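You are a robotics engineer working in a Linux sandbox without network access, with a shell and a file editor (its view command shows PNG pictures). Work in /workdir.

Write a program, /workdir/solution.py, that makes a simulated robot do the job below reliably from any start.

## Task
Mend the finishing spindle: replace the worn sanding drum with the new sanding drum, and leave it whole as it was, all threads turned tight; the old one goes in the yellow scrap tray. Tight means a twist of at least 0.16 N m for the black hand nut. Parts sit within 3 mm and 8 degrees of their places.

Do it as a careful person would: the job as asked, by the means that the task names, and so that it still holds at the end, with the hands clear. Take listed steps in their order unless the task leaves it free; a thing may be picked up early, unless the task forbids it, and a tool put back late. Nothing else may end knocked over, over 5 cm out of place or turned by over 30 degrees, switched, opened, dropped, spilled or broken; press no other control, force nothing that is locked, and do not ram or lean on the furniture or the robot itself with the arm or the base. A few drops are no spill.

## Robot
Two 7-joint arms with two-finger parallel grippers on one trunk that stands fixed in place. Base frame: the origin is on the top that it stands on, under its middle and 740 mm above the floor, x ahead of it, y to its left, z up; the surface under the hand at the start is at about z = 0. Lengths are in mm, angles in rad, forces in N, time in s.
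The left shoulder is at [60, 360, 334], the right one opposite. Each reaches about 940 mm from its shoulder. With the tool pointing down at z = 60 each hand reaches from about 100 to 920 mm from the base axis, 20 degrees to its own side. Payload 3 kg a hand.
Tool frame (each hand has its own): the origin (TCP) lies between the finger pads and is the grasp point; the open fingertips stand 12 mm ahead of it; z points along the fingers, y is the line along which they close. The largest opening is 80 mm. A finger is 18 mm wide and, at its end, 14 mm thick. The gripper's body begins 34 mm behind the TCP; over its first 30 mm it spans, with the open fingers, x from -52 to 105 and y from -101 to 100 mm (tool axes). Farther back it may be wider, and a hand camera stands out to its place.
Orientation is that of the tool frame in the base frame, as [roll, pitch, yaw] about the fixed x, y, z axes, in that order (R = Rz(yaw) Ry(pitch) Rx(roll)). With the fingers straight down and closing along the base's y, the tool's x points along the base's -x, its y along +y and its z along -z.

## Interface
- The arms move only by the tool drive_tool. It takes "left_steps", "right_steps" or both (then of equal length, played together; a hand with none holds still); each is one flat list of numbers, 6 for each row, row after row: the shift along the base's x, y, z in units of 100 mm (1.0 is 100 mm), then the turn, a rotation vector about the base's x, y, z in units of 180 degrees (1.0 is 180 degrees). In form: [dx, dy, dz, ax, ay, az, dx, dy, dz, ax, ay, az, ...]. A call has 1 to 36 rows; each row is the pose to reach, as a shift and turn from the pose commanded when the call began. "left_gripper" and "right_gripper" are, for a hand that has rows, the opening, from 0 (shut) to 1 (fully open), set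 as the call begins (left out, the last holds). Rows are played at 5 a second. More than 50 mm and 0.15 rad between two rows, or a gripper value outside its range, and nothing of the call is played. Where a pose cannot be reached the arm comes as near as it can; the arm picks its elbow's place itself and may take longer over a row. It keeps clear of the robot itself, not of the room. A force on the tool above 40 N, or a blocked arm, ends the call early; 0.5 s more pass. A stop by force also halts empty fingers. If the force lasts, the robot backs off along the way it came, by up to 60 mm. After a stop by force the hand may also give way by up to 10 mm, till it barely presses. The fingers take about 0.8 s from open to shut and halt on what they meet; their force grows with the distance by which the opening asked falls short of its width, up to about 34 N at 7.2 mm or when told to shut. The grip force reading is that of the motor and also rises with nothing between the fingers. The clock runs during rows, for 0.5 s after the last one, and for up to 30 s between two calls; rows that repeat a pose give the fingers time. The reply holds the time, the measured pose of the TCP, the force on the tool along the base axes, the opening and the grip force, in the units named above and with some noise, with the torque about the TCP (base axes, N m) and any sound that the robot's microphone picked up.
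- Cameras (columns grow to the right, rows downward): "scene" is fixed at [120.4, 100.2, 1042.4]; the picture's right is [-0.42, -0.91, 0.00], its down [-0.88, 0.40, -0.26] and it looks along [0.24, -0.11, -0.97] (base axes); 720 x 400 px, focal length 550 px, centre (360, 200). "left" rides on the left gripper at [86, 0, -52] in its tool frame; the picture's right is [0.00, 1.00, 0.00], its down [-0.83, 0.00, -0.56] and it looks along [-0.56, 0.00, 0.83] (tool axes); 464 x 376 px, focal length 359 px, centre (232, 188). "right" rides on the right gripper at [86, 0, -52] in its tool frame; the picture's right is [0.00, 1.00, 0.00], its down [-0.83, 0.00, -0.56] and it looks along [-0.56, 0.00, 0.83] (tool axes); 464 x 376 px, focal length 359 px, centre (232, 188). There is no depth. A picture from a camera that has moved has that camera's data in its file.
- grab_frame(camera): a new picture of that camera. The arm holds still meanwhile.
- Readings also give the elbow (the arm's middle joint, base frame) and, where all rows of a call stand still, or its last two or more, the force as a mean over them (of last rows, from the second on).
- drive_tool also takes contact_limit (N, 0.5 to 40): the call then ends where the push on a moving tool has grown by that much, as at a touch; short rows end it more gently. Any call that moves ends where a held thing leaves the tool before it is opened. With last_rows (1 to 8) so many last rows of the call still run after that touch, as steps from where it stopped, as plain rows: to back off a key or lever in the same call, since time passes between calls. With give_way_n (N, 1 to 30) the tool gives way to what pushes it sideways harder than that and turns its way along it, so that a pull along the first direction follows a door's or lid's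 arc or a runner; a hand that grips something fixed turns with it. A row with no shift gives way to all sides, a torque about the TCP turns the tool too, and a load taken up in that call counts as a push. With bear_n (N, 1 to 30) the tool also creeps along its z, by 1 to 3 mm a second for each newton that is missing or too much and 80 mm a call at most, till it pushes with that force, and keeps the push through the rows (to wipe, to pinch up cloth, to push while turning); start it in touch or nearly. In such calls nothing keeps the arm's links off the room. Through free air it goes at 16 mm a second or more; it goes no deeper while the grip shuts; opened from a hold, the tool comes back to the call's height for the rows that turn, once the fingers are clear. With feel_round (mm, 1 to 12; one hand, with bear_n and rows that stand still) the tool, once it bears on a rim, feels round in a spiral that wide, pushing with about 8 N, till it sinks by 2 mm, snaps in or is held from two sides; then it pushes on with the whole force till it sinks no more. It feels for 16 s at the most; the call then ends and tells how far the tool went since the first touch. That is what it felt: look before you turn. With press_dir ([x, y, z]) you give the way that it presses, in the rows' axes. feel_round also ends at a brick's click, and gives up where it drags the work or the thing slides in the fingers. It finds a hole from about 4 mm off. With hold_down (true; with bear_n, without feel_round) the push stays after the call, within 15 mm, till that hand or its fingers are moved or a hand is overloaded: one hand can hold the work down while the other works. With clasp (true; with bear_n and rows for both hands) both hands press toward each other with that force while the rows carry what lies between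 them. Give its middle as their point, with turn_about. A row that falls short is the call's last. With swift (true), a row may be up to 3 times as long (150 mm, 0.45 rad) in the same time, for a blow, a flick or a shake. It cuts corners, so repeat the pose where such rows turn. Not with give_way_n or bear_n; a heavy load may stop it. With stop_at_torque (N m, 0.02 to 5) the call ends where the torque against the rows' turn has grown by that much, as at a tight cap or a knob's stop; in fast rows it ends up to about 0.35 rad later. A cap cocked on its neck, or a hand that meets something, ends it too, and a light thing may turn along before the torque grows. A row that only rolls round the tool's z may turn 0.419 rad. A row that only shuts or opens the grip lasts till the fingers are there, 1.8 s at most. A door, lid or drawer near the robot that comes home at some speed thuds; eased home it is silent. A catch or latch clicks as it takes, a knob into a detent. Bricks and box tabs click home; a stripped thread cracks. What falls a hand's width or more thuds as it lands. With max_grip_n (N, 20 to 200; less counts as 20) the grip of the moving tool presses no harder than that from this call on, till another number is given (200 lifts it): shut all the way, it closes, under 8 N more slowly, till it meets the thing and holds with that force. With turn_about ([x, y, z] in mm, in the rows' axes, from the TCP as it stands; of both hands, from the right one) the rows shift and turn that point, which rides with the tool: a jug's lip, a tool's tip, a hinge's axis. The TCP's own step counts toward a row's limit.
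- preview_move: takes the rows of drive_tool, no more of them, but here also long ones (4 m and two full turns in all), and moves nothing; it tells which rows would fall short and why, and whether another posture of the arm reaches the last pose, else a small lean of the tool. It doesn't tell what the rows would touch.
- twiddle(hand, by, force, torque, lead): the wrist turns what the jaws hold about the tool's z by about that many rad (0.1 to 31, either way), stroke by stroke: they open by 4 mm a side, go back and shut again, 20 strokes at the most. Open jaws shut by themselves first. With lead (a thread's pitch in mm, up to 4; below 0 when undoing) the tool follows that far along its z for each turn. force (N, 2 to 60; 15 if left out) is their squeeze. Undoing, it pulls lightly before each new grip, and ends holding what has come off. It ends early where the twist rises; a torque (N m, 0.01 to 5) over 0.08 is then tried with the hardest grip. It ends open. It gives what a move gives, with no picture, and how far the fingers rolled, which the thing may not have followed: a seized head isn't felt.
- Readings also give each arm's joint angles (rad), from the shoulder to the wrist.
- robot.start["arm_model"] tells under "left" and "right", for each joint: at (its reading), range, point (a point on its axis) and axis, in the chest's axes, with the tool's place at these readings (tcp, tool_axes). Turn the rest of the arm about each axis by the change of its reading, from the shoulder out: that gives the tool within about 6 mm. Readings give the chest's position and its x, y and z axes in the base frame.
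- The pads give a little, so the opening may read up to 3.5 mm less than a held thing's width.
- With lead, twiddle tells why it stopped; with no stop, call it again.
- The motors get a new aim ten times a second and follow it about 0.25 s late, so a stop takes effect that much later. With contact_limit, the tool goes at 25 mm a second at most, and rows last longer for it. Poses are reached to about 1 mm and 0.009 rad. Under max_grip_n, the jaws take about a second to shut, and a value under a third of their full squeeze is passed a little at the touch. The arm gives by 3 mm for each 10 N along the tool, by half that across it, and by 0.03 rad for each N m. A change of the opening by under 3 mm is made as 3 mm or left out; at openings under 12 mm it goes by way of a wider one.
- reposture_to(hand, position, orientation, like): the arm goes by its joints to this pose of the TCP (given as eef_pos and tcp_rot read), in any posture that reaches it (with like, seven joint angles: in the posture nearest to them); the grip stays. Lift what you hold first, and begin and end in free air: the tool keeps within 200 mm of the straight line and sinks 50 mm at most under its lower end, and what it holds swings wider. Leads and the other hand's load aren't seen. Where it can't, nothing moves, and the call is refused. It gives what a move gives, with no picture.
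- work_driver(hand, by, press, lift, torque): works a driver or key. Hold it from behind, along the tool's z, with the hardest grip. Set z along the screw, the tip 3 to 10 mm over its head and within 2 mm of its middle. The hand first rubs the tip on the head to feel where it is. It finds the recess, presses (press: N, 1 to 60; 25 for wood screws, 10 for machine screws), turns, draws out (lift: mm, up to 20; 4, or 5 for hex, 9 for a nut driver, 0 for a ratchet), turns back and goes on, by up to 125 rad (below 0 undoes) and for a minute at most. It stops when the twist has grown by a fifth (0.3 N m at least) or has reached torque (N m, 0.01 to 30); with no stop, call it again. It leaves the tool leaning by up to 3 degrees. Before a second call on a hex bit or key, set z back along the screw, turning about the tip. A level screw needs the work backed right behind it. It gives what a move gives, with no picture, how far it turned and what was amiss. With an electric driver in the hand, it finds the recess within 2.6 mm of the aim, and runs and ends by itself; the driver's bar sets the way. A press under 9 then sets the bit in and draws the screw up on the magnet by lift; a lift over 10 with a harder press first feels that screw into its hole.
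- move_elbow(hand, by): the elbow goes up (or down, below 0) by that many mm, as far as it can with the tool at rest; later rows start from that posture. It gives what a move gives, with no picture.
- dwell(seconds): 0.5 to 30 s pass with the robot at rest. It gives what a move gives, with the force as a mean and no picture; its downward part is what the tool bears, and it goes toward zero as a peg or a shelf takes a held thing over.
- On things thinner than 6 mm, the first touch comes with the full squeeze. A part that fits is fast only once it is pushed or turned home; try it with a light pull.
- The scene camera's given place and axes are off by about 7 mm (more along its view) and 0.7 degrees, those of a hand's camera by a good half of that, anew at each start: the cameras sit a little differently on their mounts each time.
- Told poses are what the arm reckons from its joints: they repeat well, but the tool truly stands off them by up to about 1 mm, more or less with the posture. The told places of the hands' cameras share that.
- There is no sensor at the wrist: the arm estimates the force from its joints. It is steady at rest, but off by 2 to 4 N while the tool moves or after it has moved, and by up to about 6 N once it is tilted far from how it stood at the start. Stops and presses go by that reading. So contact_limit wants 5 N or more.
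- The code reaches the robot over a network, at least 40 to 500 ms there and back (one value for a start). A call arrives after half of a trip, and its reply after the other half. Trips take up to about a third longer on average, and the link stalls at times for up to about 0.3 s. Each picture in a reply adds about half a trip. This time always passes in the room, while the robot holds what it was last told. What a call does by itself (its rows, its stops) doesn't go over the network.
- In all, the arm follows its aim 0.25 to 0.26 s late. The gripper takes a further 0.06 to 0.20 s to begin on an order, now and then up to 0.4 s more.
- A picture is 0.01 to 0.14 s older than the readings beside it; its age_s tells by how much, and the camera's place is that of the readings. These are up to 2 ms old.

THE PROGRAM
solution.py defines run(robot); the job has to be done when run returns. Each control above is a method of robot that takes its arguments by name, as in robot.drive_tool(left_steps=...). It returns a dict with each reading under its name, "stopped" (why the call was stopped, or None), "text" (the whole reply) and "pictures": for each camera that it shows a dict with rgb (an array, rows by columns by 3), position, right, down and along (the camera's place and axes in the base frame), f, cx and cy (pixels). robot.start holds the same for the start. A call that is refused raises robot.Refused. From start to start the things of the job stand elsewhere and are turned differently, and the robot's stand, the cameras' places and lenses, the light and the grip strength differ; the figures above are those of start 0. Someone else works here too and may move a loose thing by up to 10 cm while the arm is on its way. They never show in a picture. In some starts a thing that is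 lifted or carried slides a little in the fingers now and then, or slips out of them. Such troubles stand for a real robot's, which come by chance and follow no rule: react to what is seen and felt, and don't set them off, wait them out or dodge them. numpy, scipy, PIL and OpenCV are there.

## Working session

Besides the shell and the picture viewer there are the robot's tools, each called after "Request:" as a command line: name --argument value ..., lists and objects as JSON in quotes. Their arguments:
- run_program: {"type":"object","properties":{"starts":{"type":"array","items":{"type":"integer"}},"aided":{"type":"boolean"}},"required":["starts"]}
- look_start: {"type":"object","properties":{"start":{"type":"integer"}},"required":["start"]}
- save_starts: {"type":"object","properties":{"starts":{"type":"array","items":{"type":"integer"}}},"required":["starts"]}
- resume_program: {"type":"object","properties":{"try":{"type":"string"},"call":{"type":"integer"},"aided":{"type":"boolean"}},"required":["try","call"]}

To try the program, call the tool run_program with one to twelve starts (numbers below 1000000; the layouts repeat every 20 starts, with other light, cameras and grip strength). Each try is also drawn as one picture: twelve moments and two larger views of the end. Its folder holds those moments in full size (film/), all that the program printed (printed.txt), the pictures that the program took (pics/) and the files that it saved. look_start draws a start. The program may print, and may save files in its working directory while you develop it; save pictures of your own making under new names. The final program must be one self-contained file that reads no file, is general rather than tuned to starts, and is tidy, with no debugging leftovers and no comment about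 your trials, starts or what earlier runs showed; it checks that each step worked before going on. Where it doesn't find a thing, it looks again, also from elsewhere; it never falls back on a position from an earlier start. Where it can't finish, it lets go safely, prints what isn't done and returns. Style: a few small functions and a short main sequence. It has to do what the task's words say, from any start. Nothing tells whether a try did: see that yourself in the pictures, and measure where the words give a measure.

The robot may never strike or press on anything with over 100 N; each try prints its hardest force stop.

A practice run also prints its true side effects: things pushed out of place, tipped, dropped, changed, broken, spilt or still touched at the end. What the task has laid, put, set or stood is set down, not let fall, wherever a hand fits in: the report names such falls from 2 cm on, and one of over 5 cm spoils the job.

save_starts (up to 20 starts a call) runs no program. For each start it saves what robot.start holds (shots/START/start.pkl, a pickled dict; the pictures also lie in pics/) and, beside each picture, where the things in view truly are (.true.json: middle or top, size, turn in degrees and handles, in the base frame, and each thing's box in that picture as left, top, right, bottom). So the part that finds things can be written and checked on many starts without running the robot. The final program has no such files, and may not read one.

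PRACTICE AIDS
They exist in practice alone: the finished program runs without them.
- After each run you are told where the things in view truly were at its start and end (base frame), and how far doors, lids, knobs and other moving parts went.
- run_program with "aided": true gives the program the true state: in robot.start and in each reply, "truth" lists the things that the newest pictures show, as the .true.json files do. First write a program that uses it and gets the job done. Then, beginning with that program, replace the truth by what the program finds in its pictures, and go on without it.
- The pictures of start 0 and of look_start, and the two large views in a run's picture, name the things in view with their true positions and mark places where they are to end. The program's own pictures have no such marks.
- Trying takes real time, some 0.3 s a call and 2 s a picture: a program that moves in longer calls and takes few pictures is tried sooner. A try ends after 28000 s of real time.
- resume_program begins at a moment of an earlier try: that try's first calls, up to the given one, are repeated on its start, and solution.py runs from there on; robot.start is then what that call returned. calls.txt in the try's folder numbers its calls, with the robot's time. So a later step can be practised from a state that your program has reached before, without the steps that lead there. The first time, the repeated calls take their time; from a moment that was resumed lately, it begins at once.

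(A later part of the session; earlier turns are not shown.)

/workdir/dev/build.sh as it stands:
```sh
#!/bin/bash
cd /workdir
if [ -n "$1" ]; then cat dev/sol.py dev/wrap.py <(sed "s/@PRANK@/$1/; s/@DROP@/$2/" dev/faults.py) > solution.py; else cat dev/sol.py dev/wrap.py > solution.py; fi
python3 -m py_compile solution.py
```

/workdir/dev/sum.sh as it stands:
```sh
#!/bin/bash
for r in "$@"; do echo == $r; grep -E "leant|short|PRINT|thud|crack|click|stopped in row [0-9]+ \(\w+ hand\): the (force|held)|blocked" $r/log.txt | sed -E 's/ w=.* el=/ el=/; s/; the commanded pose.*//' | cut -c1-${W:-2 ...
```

Request:
run_program --starts '[1000,1001,1002,1003,1004,1005,1006,1007,1008,1009]'

```text
start 1000: the program ran to its end; ended at 983 s after 384 calls; force stops 0; side effects: none; picture: runs/048_start1000/film.png
truly, at the start (base frame, mm): new sanding drum middle [296.0, -122.0, 29.0], turned -14.0 degrees; polishing brush wheel middle [370.0, 60.0, 104.0], turned -90.0 degrees; steel flange middle [370.0, 60.0, 126.0], turned -90.0 degrees; black hand nut middle [370.0, 60.0, 141.0], turned -90.0 degrees; scrap tray top [425.0, -115.0, 16.0], turned -90.0 degrees; spindle leaflet middle [630.0, 60.0, 133.0], turned -90.0 degrees; yellow scrap tray middle [425.0, -115.0, 25.0], turned -90.0 degrees; orange buffing cloth middle [486.0, -369.0, 15.0], its own corners [[435.0, -349.0, 1.0], [372.0, -402.0, 12.0], [586.0, -337.0, 1.0], [544.0, -268.0, 1.0]], 30% lying open; spindle stand middle [370.0, 60.0, 77.0], turned -90.0 degrees; spindle board middle [370.0, 60.0, 6.0], turned -90.0 degrees
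truly, at the end (base frame, mm): polishing brush wheel middle [370.0, 60.0, 104.0], turned -90.0 degrees; steel flange middle [370.0, 60.0, 126.0], turned -91.0 degrees; black hand nut middle [370.0, 60.0, 141.0], turned -92.0 degrees; worn sanding drum middle [424.0, -116.0, 33.0], turned -89.0 degrees; scrap tray top [425.0, -115.0, 16.0], turned -90.0 degrees; blue work t-shirt middle [482.0, 543.0, 44.0], its own corners (two of the hem, then the upper outer ends) [[388.0, 535.0, 4.0], [493.0, 561.0, 2.0], [401.0, 414.0, 12.0], [413.0, 602.0, 1.0]], the middle of its top edge [592.0, 511.0, 4.0], 12% lying open; orange buffing cloth middle [486.0, -369.0, 15.0], its own corners [[435.0, -349.0, 1.0], [372.0, -402.0, 12.0], [586.0, -337.0, 1.0], [544.0, -268.0, 1.0]], 30% lying open
The new drum is fitted, the nut is tight and the worn drum is in the scrap tray.

start 1001: the program ran to its end; ended at 1062 s after 395 calls; force stops 0; side effects: none; picture: runs/048_start1001/film.png
truly, at the start (base frame, mm): new sanding drum middle [291.0, -114.0, 29.0], turned -99.0 degrees; brass spacer middle [370.0, 60.0, 79.0], turned -90.0 degrees; polishing brush wheel middle [370.0, 60.0, 104.0], turned -90.0 degrees; steel flange middle [370.0, 60.0, 126.0], turned -90.0 degrees; black hand nut middle [370.0, 60.0, 141.0], turned -90.0 degrees; worn sanding drum middle [370.0, 60.0, 55.0], turned -90.0 degrees; spindle leaflet middle [636.0, 65.0, 133.0], turned -92.0 degrees; yellow scrap tray middle [425.0, -115.0, 25.0], turned -90.0 degrees; orange buffing cloth middle [486.0, -369.0, 15.0], its own corners [[435.0, -349.0, 1.0], [372.0, -402.0, 12.0], [586.0, -337.0, 1.0], [544.0, -268.0, 1.0]], 30% lying open
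truly, at the end (base frame, mm): new sanding drum middle [370.0, 61.0, 55.0], turned -99.0 degrees; brass spacer middle [370.0, 61.0, 79.0], turned -78.0 degrees; polishing brush wheel middle [370.0, 61.0, 104.0], turned -90.0 degrees; steel flange middle [370.0, 60.0, 126.0], turned -90.0 degrees; black hand nut middle [370.0, 60.0, 141.0], turned -92.0 degrees; worn sanding drum middle [425.0, -116.0, 33.0], turned -89.0 degrees; scrap tray top [425.0, -115.0, 16.0], turned -90.0 degrees; blue work t-shirt middle [482.0, 543.0, 44.0], its own corners (two of the hem, then the upper outer ends) [[388.0, 535.0, 4.0], [492.0, 562.0, 2.0], [401.0, 414.0, 12.0], [413.0, 602.0, 1.0]], the middle of its top edge [592.0, 511.0, 4.0], 12% lying open; orange buffing cloth middle [486.0, -369.0, 15.0], its own corners [[435.0, -349.0, 1.0], [372.0, -402.0, 12.0], [586.0, -337.0, 1.0], [544.0, -268.0, 1.0]], 30% lying open
spacer: it slipped out of the fingers; trying again
The new drum is fitted, the nut is tight and the worn drum is in the scrap tray.

start 1002: the program ran to its end; ended at 1079 s after 389 calls; force stops 0; side effects: none; picture: runs/048_start1002/film.png
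truly, at the start (base frame, mm): new sanding drum middle [222.0, -72.0, 27.0], turned 106.0 degrees; polishing brush wheel middle [370.0, 110.0, 104.0], turned -90.0 degrees; steel flange middle [370.0, 110.0, 126.0], turned -90.0 degrees; black hand nut middle [370.0, 110.0, 141.0], turned -90.0 degrees; scrap tray top [425.0, -65.0, 16.0], turned -90.0 degrees; spindle leaflet middle [634.0, 56.0, 133.0], turned -92.0 degrees; spindle stand middle [370.0, 110.0, 77.0], turned -90.0 degrees; spindle board middle [370.0, 110.0, 6.0], turned -90.0 degrees; yellow scrap tray middle [425.0, -65.0, 25.0], turned -90.0 degrees
truly, at the end (base frame, mm): polishing brush wheel middle [370.0, 110.0, 104.0], turned -89.0 degrees; steel flange middle [370.0, 110.0, 126.0], turned -90.0 degrees; black hand nut middle [370.0, 110.0, 141.0], turned -114.0 degrees; worn sanding drum middle [427.0, -67.0, 33.0], turned -68.0 degrees; scrap tray top [425.0, -65.0, 16.0], turned -90.0 degrees; blue work t-shirt middle [482.0, 593.0, 44.0], its own corners (two of the hem, then the upper outer ends) [[388.0, 585.0, 4.0], [493.0, 611.0, 2.0], [401.0, 464.0, 12.0], [413.0, 652.0, 1.0]], the middle of its top edge [592.0, 561.0, 4.0], 12% lying open; orange buffing cloth middle [486.0, -319.0, 15.0], its own corners [[435.0, -299.0, 1.0], [372.0, -352.0, 12.0], [586.0, -287.0, 1.0], [544.0, -218.0, 1.0]], 30% lying open
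The new drum is fitted, the nut is tight and the worn drum is in the scrap tray.

start 1003: the program ran to its end; ended at 1128 s after 447 calls; force stops 0; side effects: none; picture: runs/048_start1003/film.png
truly, at the start (base frame, mm): new sanding drum middle [284.0, -148.0, 29.0], turned 69.0 degrees; polishing brush wheel middle [370.0, 10.0, 104.0], turned -90.0 degrees; steel flange middle [370.0, 10.0, 126.0], turned -90.0 degrees; black hand nut middle [370.0, 10.0, 141.0], turned -90.0 degrees; scrap tray top [425.0, -165.0, 16.0], turned -90.0 degrees; spindle leaflet middle [635.0, 10.0, 133.0], turned -91.0 degrees; orange buffing cloth middle [486.0, -419.0, 15.0], its own corners [[435.0, -399.0, 1.0], [372.0, -452.0, 12.0], [586.0, -387.0, 1.0], [544.0, -318.0, 1.0]], 30% lying open; yellow scrap tray middle [425.0, -165.0, 25.0], turned -90.0 degrees; spindle stand middle [370.0, 10.0, 77.0], turned -90.0 degrees; spindle board middle [370.0, 10.0, 6.0], turned -90.0 degrees
truly, at the end (base frame, mm): polishing brush wheel middle [370.0, 10.0, 104.0], turned -90.0 degrees; steel flange middle [370.0, 10.0, 126.0], turned -90.0 degrees; black hand nut middle [370.0, 10.0, 141.0], turned -93.0 degrees; worn sanding drum middle [428.0, -167.0, 33.0], turned -88.0 degrees; scrap tray top [425.0, -165.0, 16.0], turned -90.0 degrees; blue work t-shirt middle [482.0, 493.0, 44.0], its own corners (two of the hem, then the upper outer ends) [[388.0, 485.0, 4.0], [492.0, 512.0, 2.0], [401.0, 364.0, 12.0], [413.0, 552.0, 1.0]], the middle of its top edge [592.0, 461.0, 4.0], 12% lying open; orange buffing cloth middle [486.0, -419.0, 15.0], its own corners [[435.0, -399.0, 1.0], [372.0, -452.0, 12.0], [586.0, -387.0, 1.0], [544.0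, -318.0, 1.0]], 30% lying open
worn drum: it slipped out of the fingers; trying again
new drum: it slipped out of the fingers; trying again
hand nut: it slipped out of the fingers; trying again
The new drum is fitted, the nut is tight and the worn drum is in the scrap tray.

start 1004: the program ran to its end; ended at 1037 s after 386 calls; force stops 0; side effects: none; picture: runs/048_start1004/film.png
truly, at the start (base frame, mm): new sanding drum middle [205.0, -120.0, 29.0], turned 142.0 degrees; polishing brush wheel middle [270.0, 10.0, 104.0], turned -90.0 degrees; steel flange middle [270.0, 10.0, 126.0], turned -90.0 degrees; black hand nut middle [270.0, 10.0, 141.0], turned -90.0 degrees; scrap tray top [325.0, -165.0, 16.0], turned -90.0 degrees; spindle leaflet middle [539.0, -6.0, 133.0], turned -90.0 degrees; orange buffing cloth middle [386.0, -419.0, 15.0], its own corners [[335.0, -399.0, 1.0], [272.0, -452.0, 12.0], [486.0, -387.0, 1.0], [444.0, -318.0, 1.0]], 30% lying open; yellow scrap tray middle [325.0, -165.0, 25.0], turned -90.0 degrees; blue work t-shirt middle [382.0, 493.0, 44.0], its own corners (two of the hem, then the upper outer ends) [[288.0, 485.0, 4.0], [392.0, 512.0, 2.0], [301.0, 364.0, 12.0], [313.0, 552.0, 1.0]], the middle of its top edge [492.0, 461.0, 4.0], 12% lying open
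truly, at the end (base frame, mm): polishing brush wheel middle [271.0, 10.0, 104.0], turned -82.0 degrees; steel flange middle [270.0, 10.0, 126.0], turned -91.0 degrees; black hand nut middle [270.0, 10.0, 141.0], turned -96.0 degrees; worn sanding drum middle [327.0, -166.0, 33.0], turned -89.0 degrees; scrap tray top [325.0, -165.0, 16.0], turned -90.0 degrees; blue work t-shirt middle [382.0, 493.0, 44.0], its own corners (two of the hem, then the upper outer ends) [[288.0, 485.0, 4.0], [392.0, 512.0, 2.0], [301.0, 364.0, 12.0], [313.0, 552.0, 1.0]], the middle of its top edge [492.0, 461.0, 4.0], 12% lying open; orange buffing cloth middle [386.0, -419.0, 15.0], its own corners [[335.0, -399.0, 1.0], [272.0, -452.0, 12.0], [486.0, -387.0, 1.0], [444.0, -318.0, 1.0]], 30% lying open
The new drum is fitted, the nut is tight and the worn drum is in the scrap tray.

start 1005: the program ran to its end; ended at 1129 s after 423 calls; force stops 0; side effects: none; picture: runs/048_start1005/film.png
truly, at the start (base frame, mm): new sanding drum middle [235.0, -125.0, 29.0], turned -90.0 degrees; polishing brush wheel middle [320.0, 10.0, 104.0], turned -90.0 degrees; steel flange middle [320.0, 10.0, 126.0], turned -90.0 degrees; black hand nut middle [320.0, 10.0, 141.0], turned -90.0 degrees; scrap tray top [375.0, -165.0, 16.0], turned -90.0 degrees; spindle leaflet middle [583.0, 12.0, 133.0], turned -88.0 degrees; orange buffing cloth middle [436.0, -419.0, 15.0], its own corners [[385.0, -399.0, 1.0], [322.0, -452.0, 12.0], [536.0, -387.0, 1.0], [494.0, -318.0, 1.0]], 30% lying open; yellow scrap tray middle [375.0, -165.0, 25.0], turned -90.0 degrees
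truly, at the end (base frame, mm): polishing brush wheel middle [321.0, 10.0, 104.0], turned -90.0 degrees; steel flange middle [321.0, 10.0, 126.0], turned -92.0 degrees; black hand nut middle [320.0, 10.0, 141.0], turned -114.0 degrees; worn sanding drum middle [377.0, -167.0, 33.0], turned -82.0 degrees; scrap tray top [375.0, -165.0, 16.0], turned -90.0 degrees; blue work t-shirt middle [432.0, 493.0, 44.0], its own corners (two of the hem, then the upper outer ends) [[338.0, 485.0, 4.0], [442.0, 512.0, 2.0], [351.0, 364.0, 12.0], [363.0, 552.0, 1.0]], the middle of its top edge [542.0, 461.0, 4.0], 12% lying open; orange buffing cloth middle [436.0, -419.0, 15.0], its own corners [[385.0, -399.0, 1.0], [322.0, -452.0, 12.0], [536.0, -387.0, 1.0], [494.0, -318.0, 1.0]], 30% lying open
hand nut: it slipped out of the fingers; trying again
worn drum: it slipped out of the fingers; trying again
The new drum is fitted, the nut is tight and the worn drum is in the scrap tray.

start 1006: the program ran to its end; ended at 1315 s after 482 calls; force stops 0; side effects: none; picture: runs/048_start1006/film.png
truly, at the start (base frame, mm): new sanding drum middle [248.0, -217.0, 29.0], turned -123.0 degrees; polishing brush wheel middle [370.0, -40.0, 104.0], turned -90.0 degrees; steel flange middle [370.0, -40.0, 126.0], turned -90.0 degrees; black hand nut middle [370.0, -40.0, 141.0], turned -90.0 degrees; scrap tray top [425.0, -215.0, 16.0], turned -90.0 degrees; orange buffing cloth middle [486.0, -469.0, 15.0], its own corners [[435.0, -449.0, 1.0], [372.0, -502.0, 12.0], [586.0, -437.0, 1.0], [544.0, -368.0, 1.0]], 30% lying open; yellow scrap tray middle [425.0, -215.0, 25.0], turned -90.0 degrees; spindle leaflet middle [628.0, -48.0, 133.0],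 turned -89.0 degrees; spindle stand middle [370.0, -40.0, 77.0], turned -90.0 degrees; spindle board middle [370.0, -40.0, 6.0], turned -90.0 degrees
truly, at the end (base frame, mm): polishing brush wheel middle [369.0, -40.0, 104.0], turned -90.0 degrees; steel flange middle [369.0, -40.0, 126.0], turned -90.0 degrees; black hand nut middle [370.0, -40.0, 141.0], turned -114.0 degrees; worn sanding drum middle [414.0, -213.0, 43.0], turned -112.0 degrees; blue work t-shirt middle [482.0, 443.0, 44.0], its own corners (two of the hem, then the upper outer ends) [[388.0, 435.0, 4.0], [492.0, 462.0, 2.0], [401.0, 314.0, 12.0], [413.0, 502.0, 1.0]], the middle of its top edge [592.0, 411.0, 4.0], 12% lying open; orange buffing cloth middle [486.0, -469.0, 15.0], its own corners [[435.0, -449.0, 1.0], [372.0, -502.0, 12.0], [586.0, -437.0, 1.0], [544.0, -368.0, 1.0]], 30% lying open
hand nut: it slipped out of the fingers; trying again
worn drum: it slipped out of the fingers; trying again
brush wheel: it slipped out of the fingers; trying again
hand nut: it slipped out of the fingers; trying again
The new drum is fitted, the nut is tight and the worn drum is in the scrap tray.

start 1007: the program ran to its end; ended at 662 s after 318 calls; force stops 0; side effects: none; picture: runs/048_start1007/film.png
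truly, at the start (base frame, mm): new sanding drum middle [246.0, -122.0, 29.0], turned -86.0 degrees; brass spacer middle [370.0, 60.0, 79.0], turned -90.0 degrees; polishing brush wheel middle [370.0, 60.0, 104.0], turned -90.0 degrees; steel flange middle [370.0, 60.0, 126.0], turned -90.0 degrees; black hand nut middle [370.0, 60.0, 141.0], turned -90.0 degrees; worn sanding drum middle [370.0, 60.0, 55.0], turned -90.0 degrees; spindle leaflet middle [634.0, 72.0, 133.0], turned -88.0 degrees; orange buffing cloth middle [486.0, -369.0, 15.0], its own corners [[435.0, -349.0, 1.0], [372.0, -402.0, 12.0], [586.0, -337.0, 1.0], [544.0, -268.0, 1.0]], 30% lying open; spindle stand middle [370.0, 60.0, 77.0], turned -90.0 degrees; yellow scrap tray middle [425.0, -115.0, 25.0], turned -90.0 degrees; blue work t-shirt middle [482.0, 543.0, 44.0], its own corners (two of the hem, then the upper outer ends) [[388.0, 535.0, 4.0], [492.0, 562.0, 2.0], [401.0, 414.0, 12.0], [413.0, 602.0, 1.0]], the middle of its top edge [592.0, 511.0, 4.0], 12% lying open; spindle board middle [370.0, 60.0, 6.0], turned -90.0 degrees
truly, at the end (base frame, mm): new sanding drum middle [246.0, -122.0, 29.0], turned -86.0 degrees; brass spacer middle [417.0, 167.0, 19.0], turned -94.0 degrees; polishing brush wheel middle [252.0, 80.0, 30.0], turned -90.0 degrees; steel flange middle [482.0, 195.0, 16.0], turned -90.0 degrees; black hand nut middle [483.0, 274.0, 22.0], turned -90.0 degrees; worn sanding drum middle [387.0, 258.0, 40.0], turned -106.0 degrees; scrap tray top [425.0, -115.0, 16.0], turned -90.0 degrees; blue work t-shirt middle [482.0, 543.0, 44.0], its own corners (two of the hem, then the upper outer ends) [[388.0, 535.0, 4.0], [492.0, 562.0, 2.0], [401.0, 414.0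, 12.0], [413.0, 602.0, 1.0]], the middle of its top edge [592.0, 511.0, 4.0], 12% lying open; orange buffing cloth middle [486.0, -369.0, 15.0], its own corners [[435.0, -349.0, 1.0], [372.0, -402.0, 12.0], [586.0, -337.0, 1.0], [544.0, -268.0, 1.0]], 30% lying open
worn drum: it slipped out of the fingers; trying again
worn drum: it was not where it had been; trying again
worn drum: the fingers missed it; trying again
worn drum: the fingers missed it; trying again
worn drum: the fingers missed it; trying again
worn drum: the fingers missed it; trying again
worn drum: the fingers missed it; trying again
worn drum: the fingers missed it; trying again
worn drum: the fingers missed it; trying again
Stopped: the worn drum did not get to the tray. Not done: worn drum to the tray, new drum to the spindle, spacer to the spindle, brush wheel to the spindle, flange to the spindle, hand nut to the spindle

start 1008: the program ran to its end; ended at 511 s after 198 calls; force stops 0; side effects: none; picture: runs/048_start1008/film.png
truly, at the start (base frame, mm): new sanding drum middle [301.0, 10.0, 29.0], turned 50.0 degrees; polishing brush wheel middle [370.0, 160.0, 104.0], turned -90.0 degrees; steel flange middle [370.0, 160.0, 126.0], turned -90.0 degrees; black hand nut middle [370.0, 160.0, 141.0], turned -90.0 degrees; worn sanding drum middle [370.0, 160.0, 55.0], turned -90.0 degrees; scrap tray top [425.0, -15.0, 16.0], turned -90.0 degrees; spindle leaflet middle [628.0, 220.0, 133.0], turned -91.0 degrees; spindle stand middle [370.0, 160.0, 77.0], turned -90.0 degrees; spindle board middle [370.0, 160.0, 6.0], turned -90.0 degrees; yellow scrap tray middle [425.0, -15.0, 25.0], turned -90.0 degrees; blue work t-shirt middle [482.0, 643.0, 44.0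], its own corners (two of the hem, then the upper outer ends) [[388.0, 635.0, 4.0], [492.0, 662.0, 2.0], [401.0, 514.0, 12.0], [413.0, 702.0, 1.0]], the middle of its top edge [592.0, 611.0, 4.0], 12% lying open; orange buffing cloth middle [486.0, -269.0, 15.0], its own corners [[435.0, -249.0, 1.0], [372.0, -302.0, 12.0], [586.0, -237.0, 1.0], [544.0, -168.0, 1.0]], 30% lying open
truly, at the end (base frame, mm): new sanding drum middle [301.0, 10.0, 29.0], turned 50.0 degrees; brass spacer middle [416.0, 267.0, 19.0], turned -89.0 degrees; polishing brush wheel middle [251.0, 140.0, 30.0], turned -90.0 degrees; steel flange middle [482.0, 295.0, 16.0], turned -93.0 degrees; black hand nut middle [482.0, 375.0, 22.0], turned -104.0 degrees; worn sanding drum middle [201.0, 364.0, 28.0], turned -1.0 degrees; scrap tray top [425.0, -15.0, 16.0], turned -90.0 degrees; blue work t-shirt middle [482.0, 643.0, 44.0], its own corners (two of the hem, then the upper outer ends) [[388.0, 635.0, 4.0], [492.0, 662.0, 2.0], [401.0, 514.0, 12.0], [413.0, 702.0, 1.0]], the middle of its top edge [592.0, 611.0, 4.0], 12% lying open; orange buffing cloth middle [486.0, -269.0, 15.0], its own corners [[435.0, -249.0, 1.0], [372.0, -302.0, 12.0], [586.0, -237.0, 1.0], [544.0, -168.0, 1.0]], 30% lying open
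hand nut: it slipped out of the fingers; trying again
worn drum: it slipped out of the fingers; trying again
Stopped: the worn drum is nowhere to be seen. Not done: worn drum to the tray, new drum to the spindle, spacer to the spindle, brush wheel to the spindle, flange to the spindle, hand nut to the spindle

start 1009: the program ran to its end; ended at 1093 s after 415 calls; force stops 0; side effects: none; picture: runs/048_start1009/film.png
truly, at the start (base frame, mm): new sanding drum middle [307.0, -75.0, 29.0], turned 18.0 degrees; polishing brush wheel middle [370.0, 60.0, 104.0], turned -90.0 degrees; steel flange middle [370.0, 60.0, 126.0], turned -90.0 degrees; black hand nut middle [370.0, 60.0, 141.0], turned -90.0 degrees; worn sanding drum middle [370.0, 60.0, 55.0], turned -90.0 degrees; scrap tray top [425.0, -115.0, 16.0], turned -90.0 degrees; yellow scrap tray middle [425.0, -115.0, 25.0], turned -90.0 degrees; orange buffing cloth middle [486.0, -369.0, 15.0], its own corners [[435.0, -349.0, 1.0], [372.0, -402.0, 12.0], [586.0, -337.0, 1.0], [544.0, -268.0, 1.0]], 30% lying open; spindle leaflet middle [627.0, 82.0, 133.0], turned -90.0 degrees; spindle stand middle [370.0, 60.0, 77.0], turned -90.0 degrees
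truly, at the end (base frame, mm): new sanding drum middle [370.0, 60.0, 55.0], turned 10.0 degrees; polishing brush wheel middle [370.0, 60.0, 104.0], turned -91.0 degrees; steel flange middle [370.0, 60.0, 126.0], turned -90.0 degrees; black hand nut middle [370.0, 60.0, 141.0], turned -92.0 degrees; worn sanding drum middle [425.0, -116.0, 33.0], turned -90.0 degrees; scrap tray top [425.0, -115.0, 16.0], turned -90.0 degrees; blue work t-shirt middle [482.0, 543.0, 44.0], its own corners (two of the hem, then the upper outer ends) [[388.0, 535.0, 4.0], [493.0, 561.0, 2.0], [401.0, 414.0, 12.0], [413.0, 602.0, 1.0]], the middle of its top edge [592.0, 511.0, 4.0], 12% lying open; orange buffing cloth middle [486.0, -369.0, 15.0], its own corners [[435.0, -349.0, 1.0], [372.0, -402.0, 12.0], [586.0, -337.0, 1.0], [544.0, -268.0, 1.0]], 30% lying open
new drum: it slipped out of the fingers; trying again
The new drum is fitted, the nut is tight and the worn drum is in the scrap tray.
```

View /workdir/runs/048_start1007/film.png

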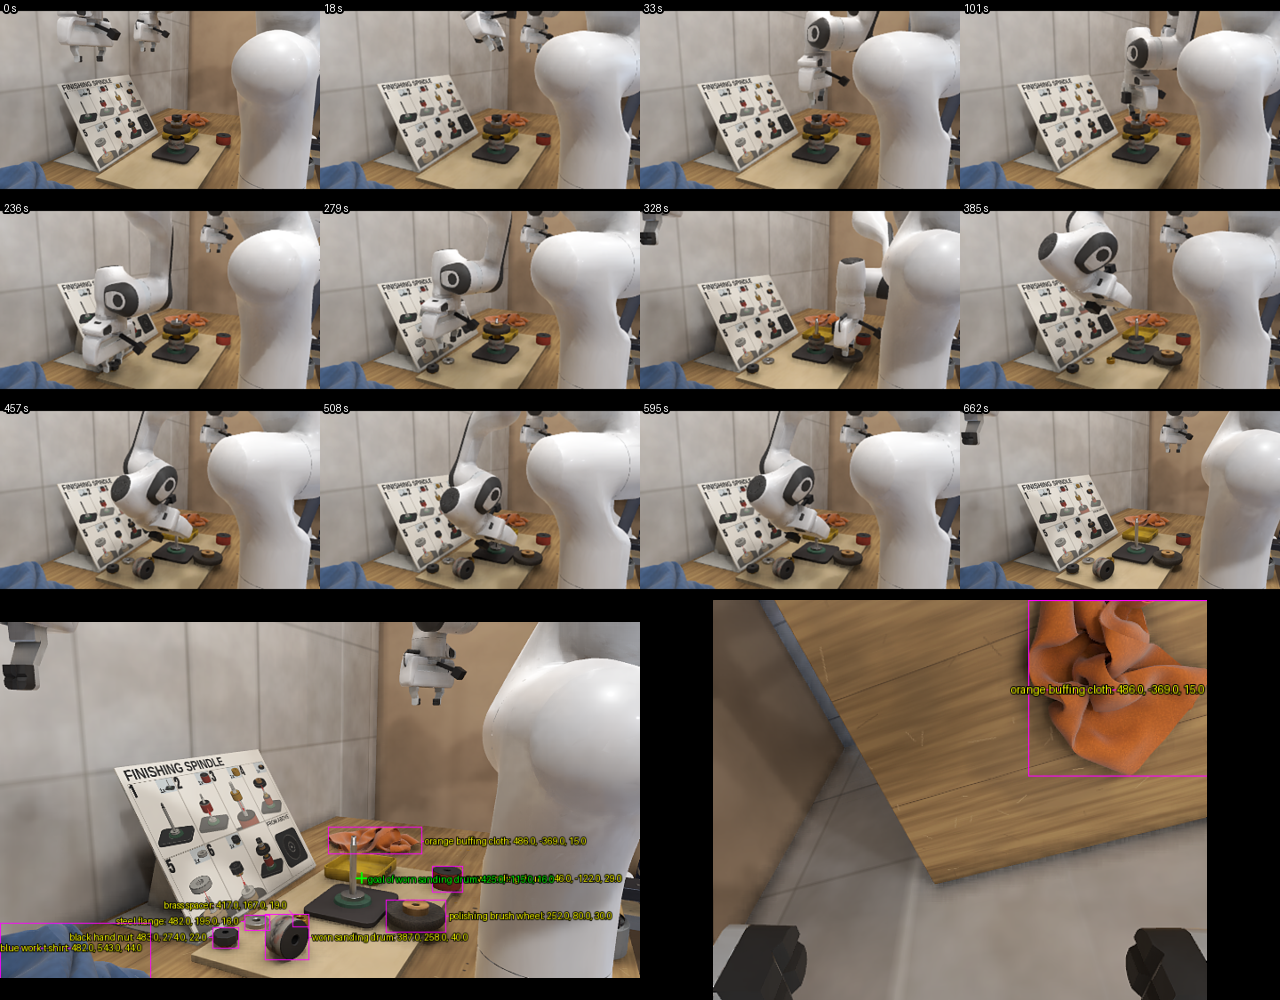

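View /workdir/runs/048_start1008/film.png

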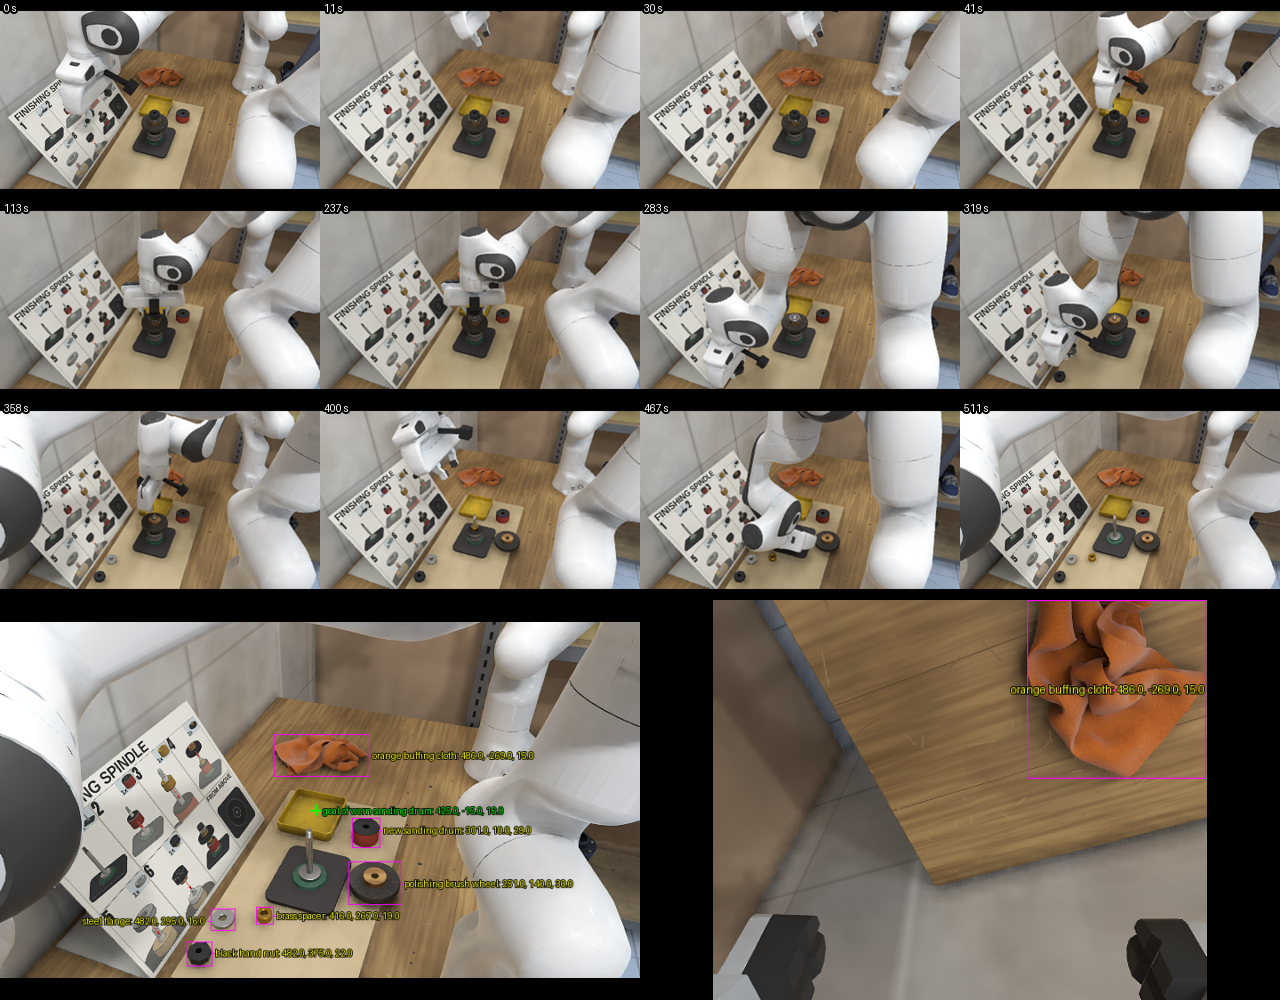

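```bash
cd /workdir && md5sum solution.py dev/sol.py && ls runs/048_start1007 runs/048_start1007/pics | head -90 && wc -l runs/048_start100*/calls.txt && sed -n 165,200p runs/048_start1008/calls.txt | cut -c1-220
```

```text
17e9f328c6582f52c32bdcf3d19021a9  solution.py
17e9f328c6582f52c32bdcf3d19021a9  dev/sol.py
runs/048_start1007:
calls.txt
film
film.png
pics
printed.txt
solution.py

runs/048_start1007/pics:
000_left.json
000_left.png
000_right.json
000_right.png
000_scene.json
000_scene.png
008_left.json
008_left.png
012_left.json
012_left.png
014_left.json
014_left.png
019_left.json
019_left.png
022_left.json
022_left.png
026_left.json
026_left.png
031_left.json
031_left.png
034_left.json
034_left.png
055_left.json
055_left.png
060_left.json
060_left.png
065_left.json
065_left.png
081_left.json
081_left.png
091_right.json
091_right.png
093_right.json
093_right.png
096_right.json
096_right.png
101_right.json
101_right.png
105_right.json
105_right.png
122_right.json
122_right.png
132_left.json
132_left.png
136_left.json
136_left.png
155_left.json
155_left.png
161_left.json
161_left.png
165_left.json
165_left.png
176_left.json
176_left.png
179_left.json
179_left.png
184_left.json
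184_left.png
187_left.json
187_left.png
191_left.json
191_left.png
194_left.json
194_left.png
198_left.json
198_left.png
203_left.json
203_left.png
208_left.json
208_left.png
212_left.json
212_left.png
215_left.json
215_left.png
218_left.json
218_left.png
222_left.json
222_left.png
227_left.json
227_left.png
230_left.json
  384 runs/048_start1000/calls.txt
  395 runs/048_start1001/calls.txt
  389 runs/048_start1002/calls.txt
  447 runs/048_start1003/calls.txt
  386 runs/048_start1004/calls.txt
  423 runs/048_start1005/calls.txt
  482 runs/048_start1006/calls.txt
  318 runs/048_start1007/calls.txt
  198 runs/048_start1008/calls.txt
  415 runs/048_start1009/calls.txt
 3837 total
165 462.3 s drive_tool
166 463.3 s drive_tool
167 466.4 s drive_tool
168 467.5 s drive_tool
169 469.2 s drive_tool
170 472.4 s drive_tool
171 473.6 s drive_tool
172 475.0 s drive_tool
173 478.0 s drive_tool
174 479.0 s drive_tool
175 480.6 s reposture_to
176 480.7 s grab_frame
177 482.7 s drive_tool
178 483.9 s reposture_to
179 483.9 s grab_frame
180 486.8 s drive_tool
181 488.4 s reposture_to
182 488.5 s grab_frame
183 490.5 s drive_tool
184 492.4 s reposture_to
185 492.5 s grab_frame
186 494.6 s drive_tool
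187 495.7 s reposture_to
188 495.8 s grab_frame
189 498.7 s drive_tool
190 499.7 s drive_tool
191 501.4 s reposture_to
192 501.5 s grab_frame
193 502.7 s drive_tool
194 504.5 s drive_tool
195 505.5 s drive_tool
196 508.9 s drive_tool
197 510.1 s reposture_to
198 511.3 s drive_tool
```

```bash
cd /workdir && sed -n 158,200p runs/048_start1007/calls.txt | tr '\n' ';'; echo; ls runs/048_start1008/pics | grep png | tr '\n' ' '; ls runs/048_start1008/film; cat dev/show.py; python3 - <<'E'
import cv2,numpy as np,glob
def sheet(fs,out,n=4):
    ims=[]
    for f in fs:
        im=cv2.imread(f); cv2.putText(im,f[-28:],(3,14),0,.45,(0,255,255)); ims.append(im)
    while len(ims)%n: ims.append(np.zeros_like(ims[0]))
    cv2.imwrite(out,np.vstack([np.hstack(ims[i:i+n]) for i in range(0,len(ims),n)]))
a=[f'runs/048_start1007/pics/{i}_left.png' for i in (165,176,179,184,187,191)]
b=[f'runs/048_start1008/pics/{i}_left.png' for i in (176,179,182,185,188,192)]
import os
sheet([f for f in a+b if os.path.exists(f)],'tmp/m.png',4)
E
```

```text
158 429.1 s grab_frame;159 431.9 s drive_tool;160 432.9 s drive_tool;161 434.0 s reposture_to;162 434.0 s grab_frame;163 435.9 s drive_tool;164 437.1 s reposture_to;165 437.1 s grab_frame;166 439.1 s drive_tool;167 440.1 s drive_tool;168 441.4 s reposture_to;169 441.5 s grab_frame;170 444.2 s drive_tool;171 445.3 s reposture_to;172 445.4 s grab_frame;173 446.3 s drive_tool;174 447.9 s drive_tool;175 449.0 s reposture_to;176 449.0 s grab_frame;177 452.0 s drive_tool;178 456.8 s drive_tool;179 457.7 s drive_tool;180 457.7 s grab_frame;181 459.1 s drive_tool;182 462.1 s drive_tool;183 463.1 s drive_tool;184 464.2 s reposture_to;185 464.2 s grab_frame;186 466.0 s drive_tool;187 467.0 s drive_tool;188 467.7 s reposture_to;189 467.8 s grab_frame;190 469.8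 s drive_tool;191 470.6 s reposture_to;192 470.6 s grab_frame;193 473.4 s drive_tool;194 474.4 s reposture_to;195 474.5 s grab_frame;196 476.4 s drive_tool;197 477.4 s drive_tool;198 478.5 s reposture_to;199 478.6 s grab_frame;200 480.6 s drive_tool;
000_left.png 000_right.png 000_scene.png 008_left.png 012_left.png 015_left.png 020_left.png 023_left.png 027_left.png 037_left.png 040_left.png 062_left.png 066_left.png 071_left.png 082_left.png 088_left.png 092_left.png 106_left.png 116_right.png 119_right.png 121_right.png 126_right.png 130_right.png 144_right.png 154_left.png 158_left.png 177_left.png 182_left.png 186_left.png 199_left.png 202_left.png 205_left.png 209_left.png 212_left.png 216_left.png 00_0s.png
01_11s.png
02_30s.png
03_41s.png
04_113s.png
05_237s.png
06_283s.png
07_319s.png
08_358s.png
09_400s.png
10_467s.png
11_511s.png
import sys,pickle,cv2,numpy as np
def load(run):
    S=pickle.load(open(f'/workdir/runs/{run}/shots.pkl','rb'))
    for s in S: s['rgb']=cv2.imdecode(s['rgb'],1)
    return S
def sheet(ims,out,cols=4):
    h,w=ims[0].shape[:2]
    W=np.zeros((h*((len(ims)+cols-1)//cols),w*cols,3),np.uint8)
    for k,i in enumerate(ims): W[(k//cols)*h:(k//cols+1)*h,(k%cols)*w:(k%cols+1)*w]=i[:h,:w]
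    cv2.imwrite(out,W[...,::-1])
if __name__=='__main__':
    S=load(sys.argv[1])
    if len(sys.argv)==2:
        print([(i,s['tag'],s.get('part')) for i,s in enumerate(S)])
    else:
        ims=[]
        for i in map(int,sys.argv[2:]):
            im=S[i]['rgb'].copy(); cv2.putText(im,f"{i} {S[i]['tag']} {S[i].get('part')}",(3,14),0,.5,(0,255,255)); ims.append(im)
            for t in S[i].get('truth',[]):
                if any(n in t['name'] for n in ('new','board')): print(i,t['name'],t['centre'],t['tilt'],t['foot_top_z'])
        sheet(ims,'/workdir/tmp/m.png')
```

View /workdir/tmp/m.png

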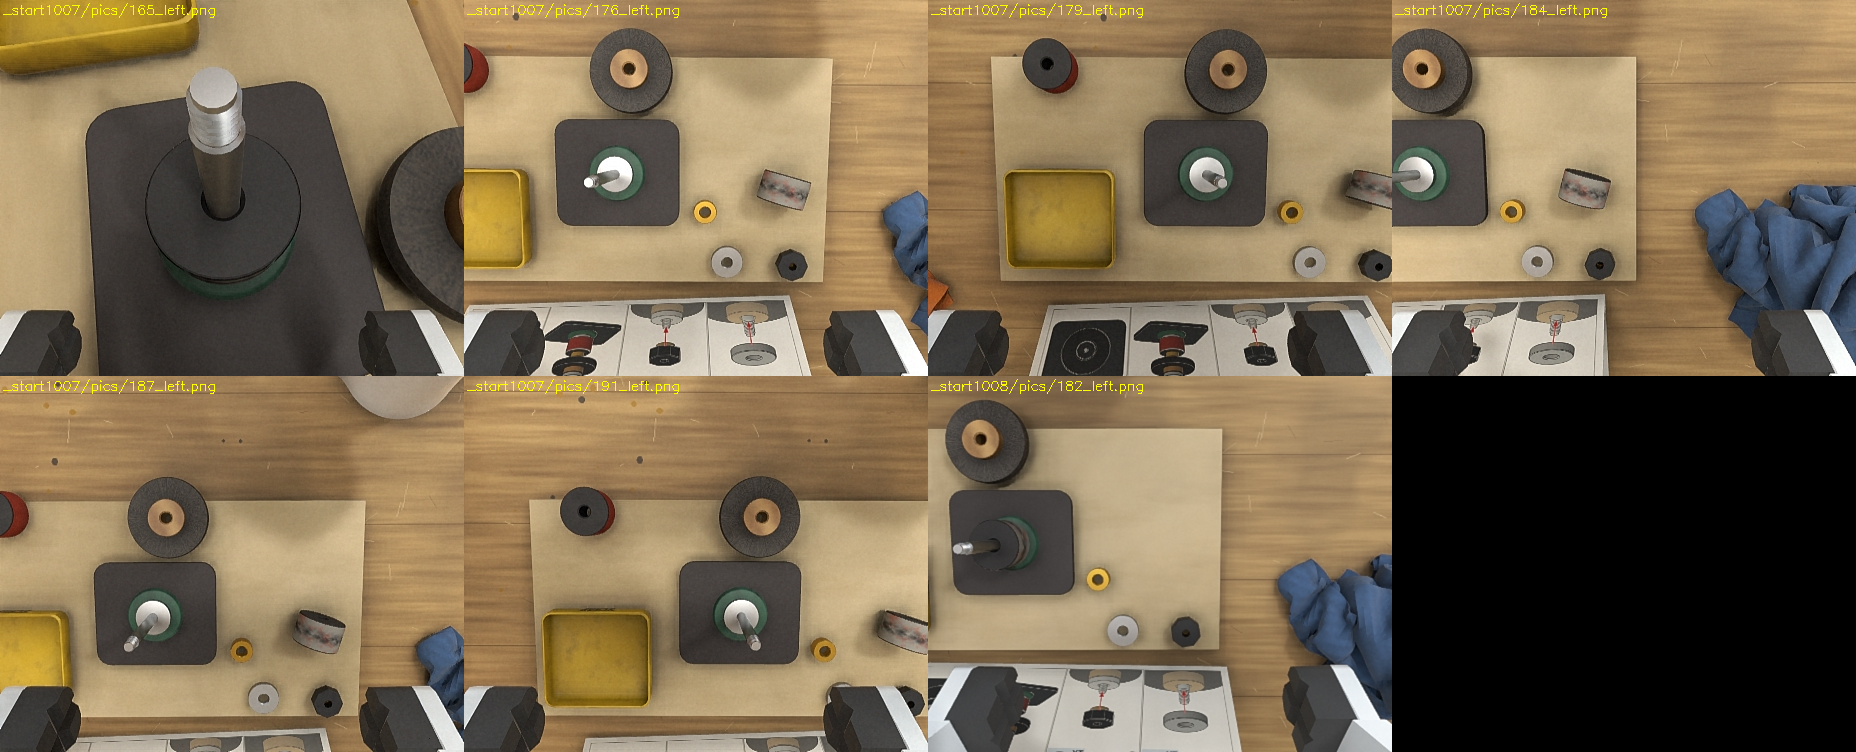

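```bash
cd /workdir && dev/build.sh && for r in runs/036_* runs/041_* runs/047_*; do grep -B3 "slipped out" $r/log.txt | grep -vE "^--|SEE|REV" | sed -E 's/ F=.* el=\[[^]]*\]//; s/; the commanded pose.*//' | cut -c1-230 | sed "s/^/${r:5} /"; done | head -90
```

```text
036_start6 61 t=265.9 left drive p=[369.4, -40.2, 135.5] w=60.2 gf=0.0 lim 
036_start6 62 t=267.6 left drive p=[369.3, -40.2, 135.5] w=39.4 gf=27.2  
036_start6 63 t=269.1 left drive p=[369.2, -40.5, 183.2] w=16.7 gf=0.1  ['stopped in row 5 (left hand): the held thing left the tool
036_start6 PRINT flange: it slipped out of the fingers; trying again
036_start6 374 t=760.9 left drive p=[481.5, 174.4, 30.6] w=56.1 gf=0.1 lim 
036_start6 375 t=762.3 left drive p=[481.6, 174.3, 30.6] w=37.4 gf=27.9  
036_start6 376 t=766.1 left drive p=[481.1, 175.0, 201.0] w=22.8 gf=0.1  ['heard: thud', 'stopped in row 16 (left hand): the held thing left the tool
036_start6 PRINT hand nut: it slipped out of the fingers; trying again
041_start105 177 t=461.2 left drive p=[364.1, 190.4, 42.1] w=74.7 gf=0.0 lim 
041_start105 178 t=463.4 left drive p=[363.9, 190.3, 41.9] w=52.6 gf=25.6  
041_start105 179 t=464.7 left drive p=[363.8, 190.2, 86.4] w=42.2 gf=0.2  ['stopped in row 4 (left hand): the held thing left the tool
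041_start105 PRINT worn drum: it slipped out of the fingers; trying again
041_start105 196 t=487.3 left drive p=[364.6, 187.7, 41.3] w=74.9 gf=0.1 lim 
041_start105 197 t=489.6 left drive p=[364.3, 187.9, 41.3] w=52.6 gf=25.9  
041_start105 198 t=493.0 left drive p=[364.2, 188.4, 200.1] w=34.6 gf=0.1  ['heard: thud', 'stopped in row 15 (left hand): the held thing left the tool
041_start105 PRINT worn drum: it slipped out of the fingers; trying again
041_start105 300 t=658.0 left drive p=[366.0, 117.8, 28.6] w=48.0 gf=0.0 lim 
041_start105 301 t=659.8 left drive p=[366.0, 117.9, 28.5] w=26.6 gf=27.2  
041_start105 302 t=661.2 left drive p=[365.8, 117.9, 76.1] w=12.5 gf=0.0  ['stopped in row 5 (left hand): the held thing left the tool
041_start105 PRINT spacer: it slipped out of the fingers; trying again
041_start107 124 t=351.1 left drive p=[370.9, 64.0, 200.1] w=26.6 gf=30.0  
041_start107 125 t=352.7 left drive p=[416.5, 168.7, 200.1] w=26.6 gf=29.2  
041_start107 126 t=354.6 left drive p=[415.7, 167.9, 71.0] w=9.8 gf=0.1  ['heard: thud', 'stopped in row 6 (left hand): the held thing left the tool
041_start107 PRINT spacer: it slipped out of the fingers; trying again
041_start107 254 t=536.6 left drive p=[417.1, 244.6, 40.3] w=75.2 gf=0.0 lim 
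041_start107 255 t=538.2 left drive p=[417.1, 244.6, 40.2] w=50.8 gf=28.6  
041_start107 256 t=539.6 left drive p=[416.4, 244.5, 95.9] w=31.1 gf=0.0  ['stopped in row 5 (left hand): the held thing left the tool
041_start107 PRINT new drum: it slipped out of the fingers; trying again
041_start110 60 t=259.4 left drive p=[369.8, 60.8, 200.4] w=39.4 gf=27.6  
041_start110 61 t=261.4 left drive p=[483.0, 195.8, 199.4] w=39.4 gf=27.3  
041_start110 62 t=262.8 left drive p=[482.3, 195.3, 139.9] w=12.9 gf=0.1  ['heard: thud', 'stopped in row 4 (left hand): the held thing left the tool
041_start110 PRINT flange: it slipped out of the fingers; trying again
041_start113 153 t=398.4 left drive p=[320.7, 13.4, 66.4] w=51.9 gf=27.1  
041_start113 154 t=401.5 left drive p=[321.3, 13.6, 199.7] w=51.5 gf=26.6  
041_start113 155 t=402.8 left drive p=[344.3, 107.8, 199.8] w=29.2 gf=0.0  ['stopped in row 4 (left hand): the held thing left the tool
041_start113 PRINT worn drum: it slipped out of the fingers; trying again
041_start113 339 t=670.5 right drive p=[202.8, 140.8, 51.1] w=62.4 gf=0.0 lim 
041_start113 340 t=672.1 right drive p=[202.8, 140.8, 51.0] w=41.3 gf=28.5  
041_start113 341 t=674.3 right drive p=[202.6, 140.5, 132.7] w=9.4 gf=0.0  ['stopped in row 8 (right hand): the held thing left the tool
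041_start113 PRINT brush wheel: it slipped out of the fingers; trying again
047_start315 124 t=383.2 left drive p=[320.6, 163.2, 88.5] w=48.3 gf=0.1 lim 
047_start315 125 t=384.9 left drive p=[320.6, 163.3, 88.5] w=26.8 gf=26.0  
047_start315 126 t=386.9 left drive p=[320.2, 163.9, 171.1] w=15.6 gf=0.0  ['stopped in row 8 (left hand): the held thing left the tool
047_start315 PRINT spacer: it slipped out of the fingers; trying again
047_start316 57 t=269.0 left drive p=[370.8, 59.8, 135.4] w=60.1 gf=0.0 lim 
047_start316 58 t=270.8 left drive p=[370.8, 59.8, 135.3] w=39.4 gf=29.9  
047_start316 59 t=272.1 left drive p=[370.6, 59.9, 174.7] w=18.6 gf=0.0  ['stopped in row 4 (left hand): the held thing left the tool
047_start316 PRINT flange: it slipped out of the fingers; trying again
047_start316 74 t=292.1 left drive p=[370.4, 59.9, 135.7] w=59.8 gf=0.1 lim 
047_start316 75 t=293.9 left drive p=[370.3, 59.8, 135.8] w=39.1 gf=30.2  
047_start316 76 t=295.4 left drive p=[370.4, 59.3, 188.5] w=0.0 gf=23.4  ['stopped in row 5 (left hand): the held thing left the tool
047_start316 PRINT flange: it slipped out of the fingers; trying again
047_start318 98 t=353.9 right drive p=[369.3, 59.8, 125.2] w=62.9 gf=0.0 lim 
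047_start318 99 t=356.0 right drive p=[370.1, 59.5, 125.4] w=41.2 gf=29.9  
047_start318 100 t=358.1 right drive p=[369.5, 59.0, 196.0] w=10.5 gf=0.0  ['stopped in row 7 (right hand): the held thing left the tool
047_start318 PRINT brush wheel: it slipped out of the fingers; trying again
```

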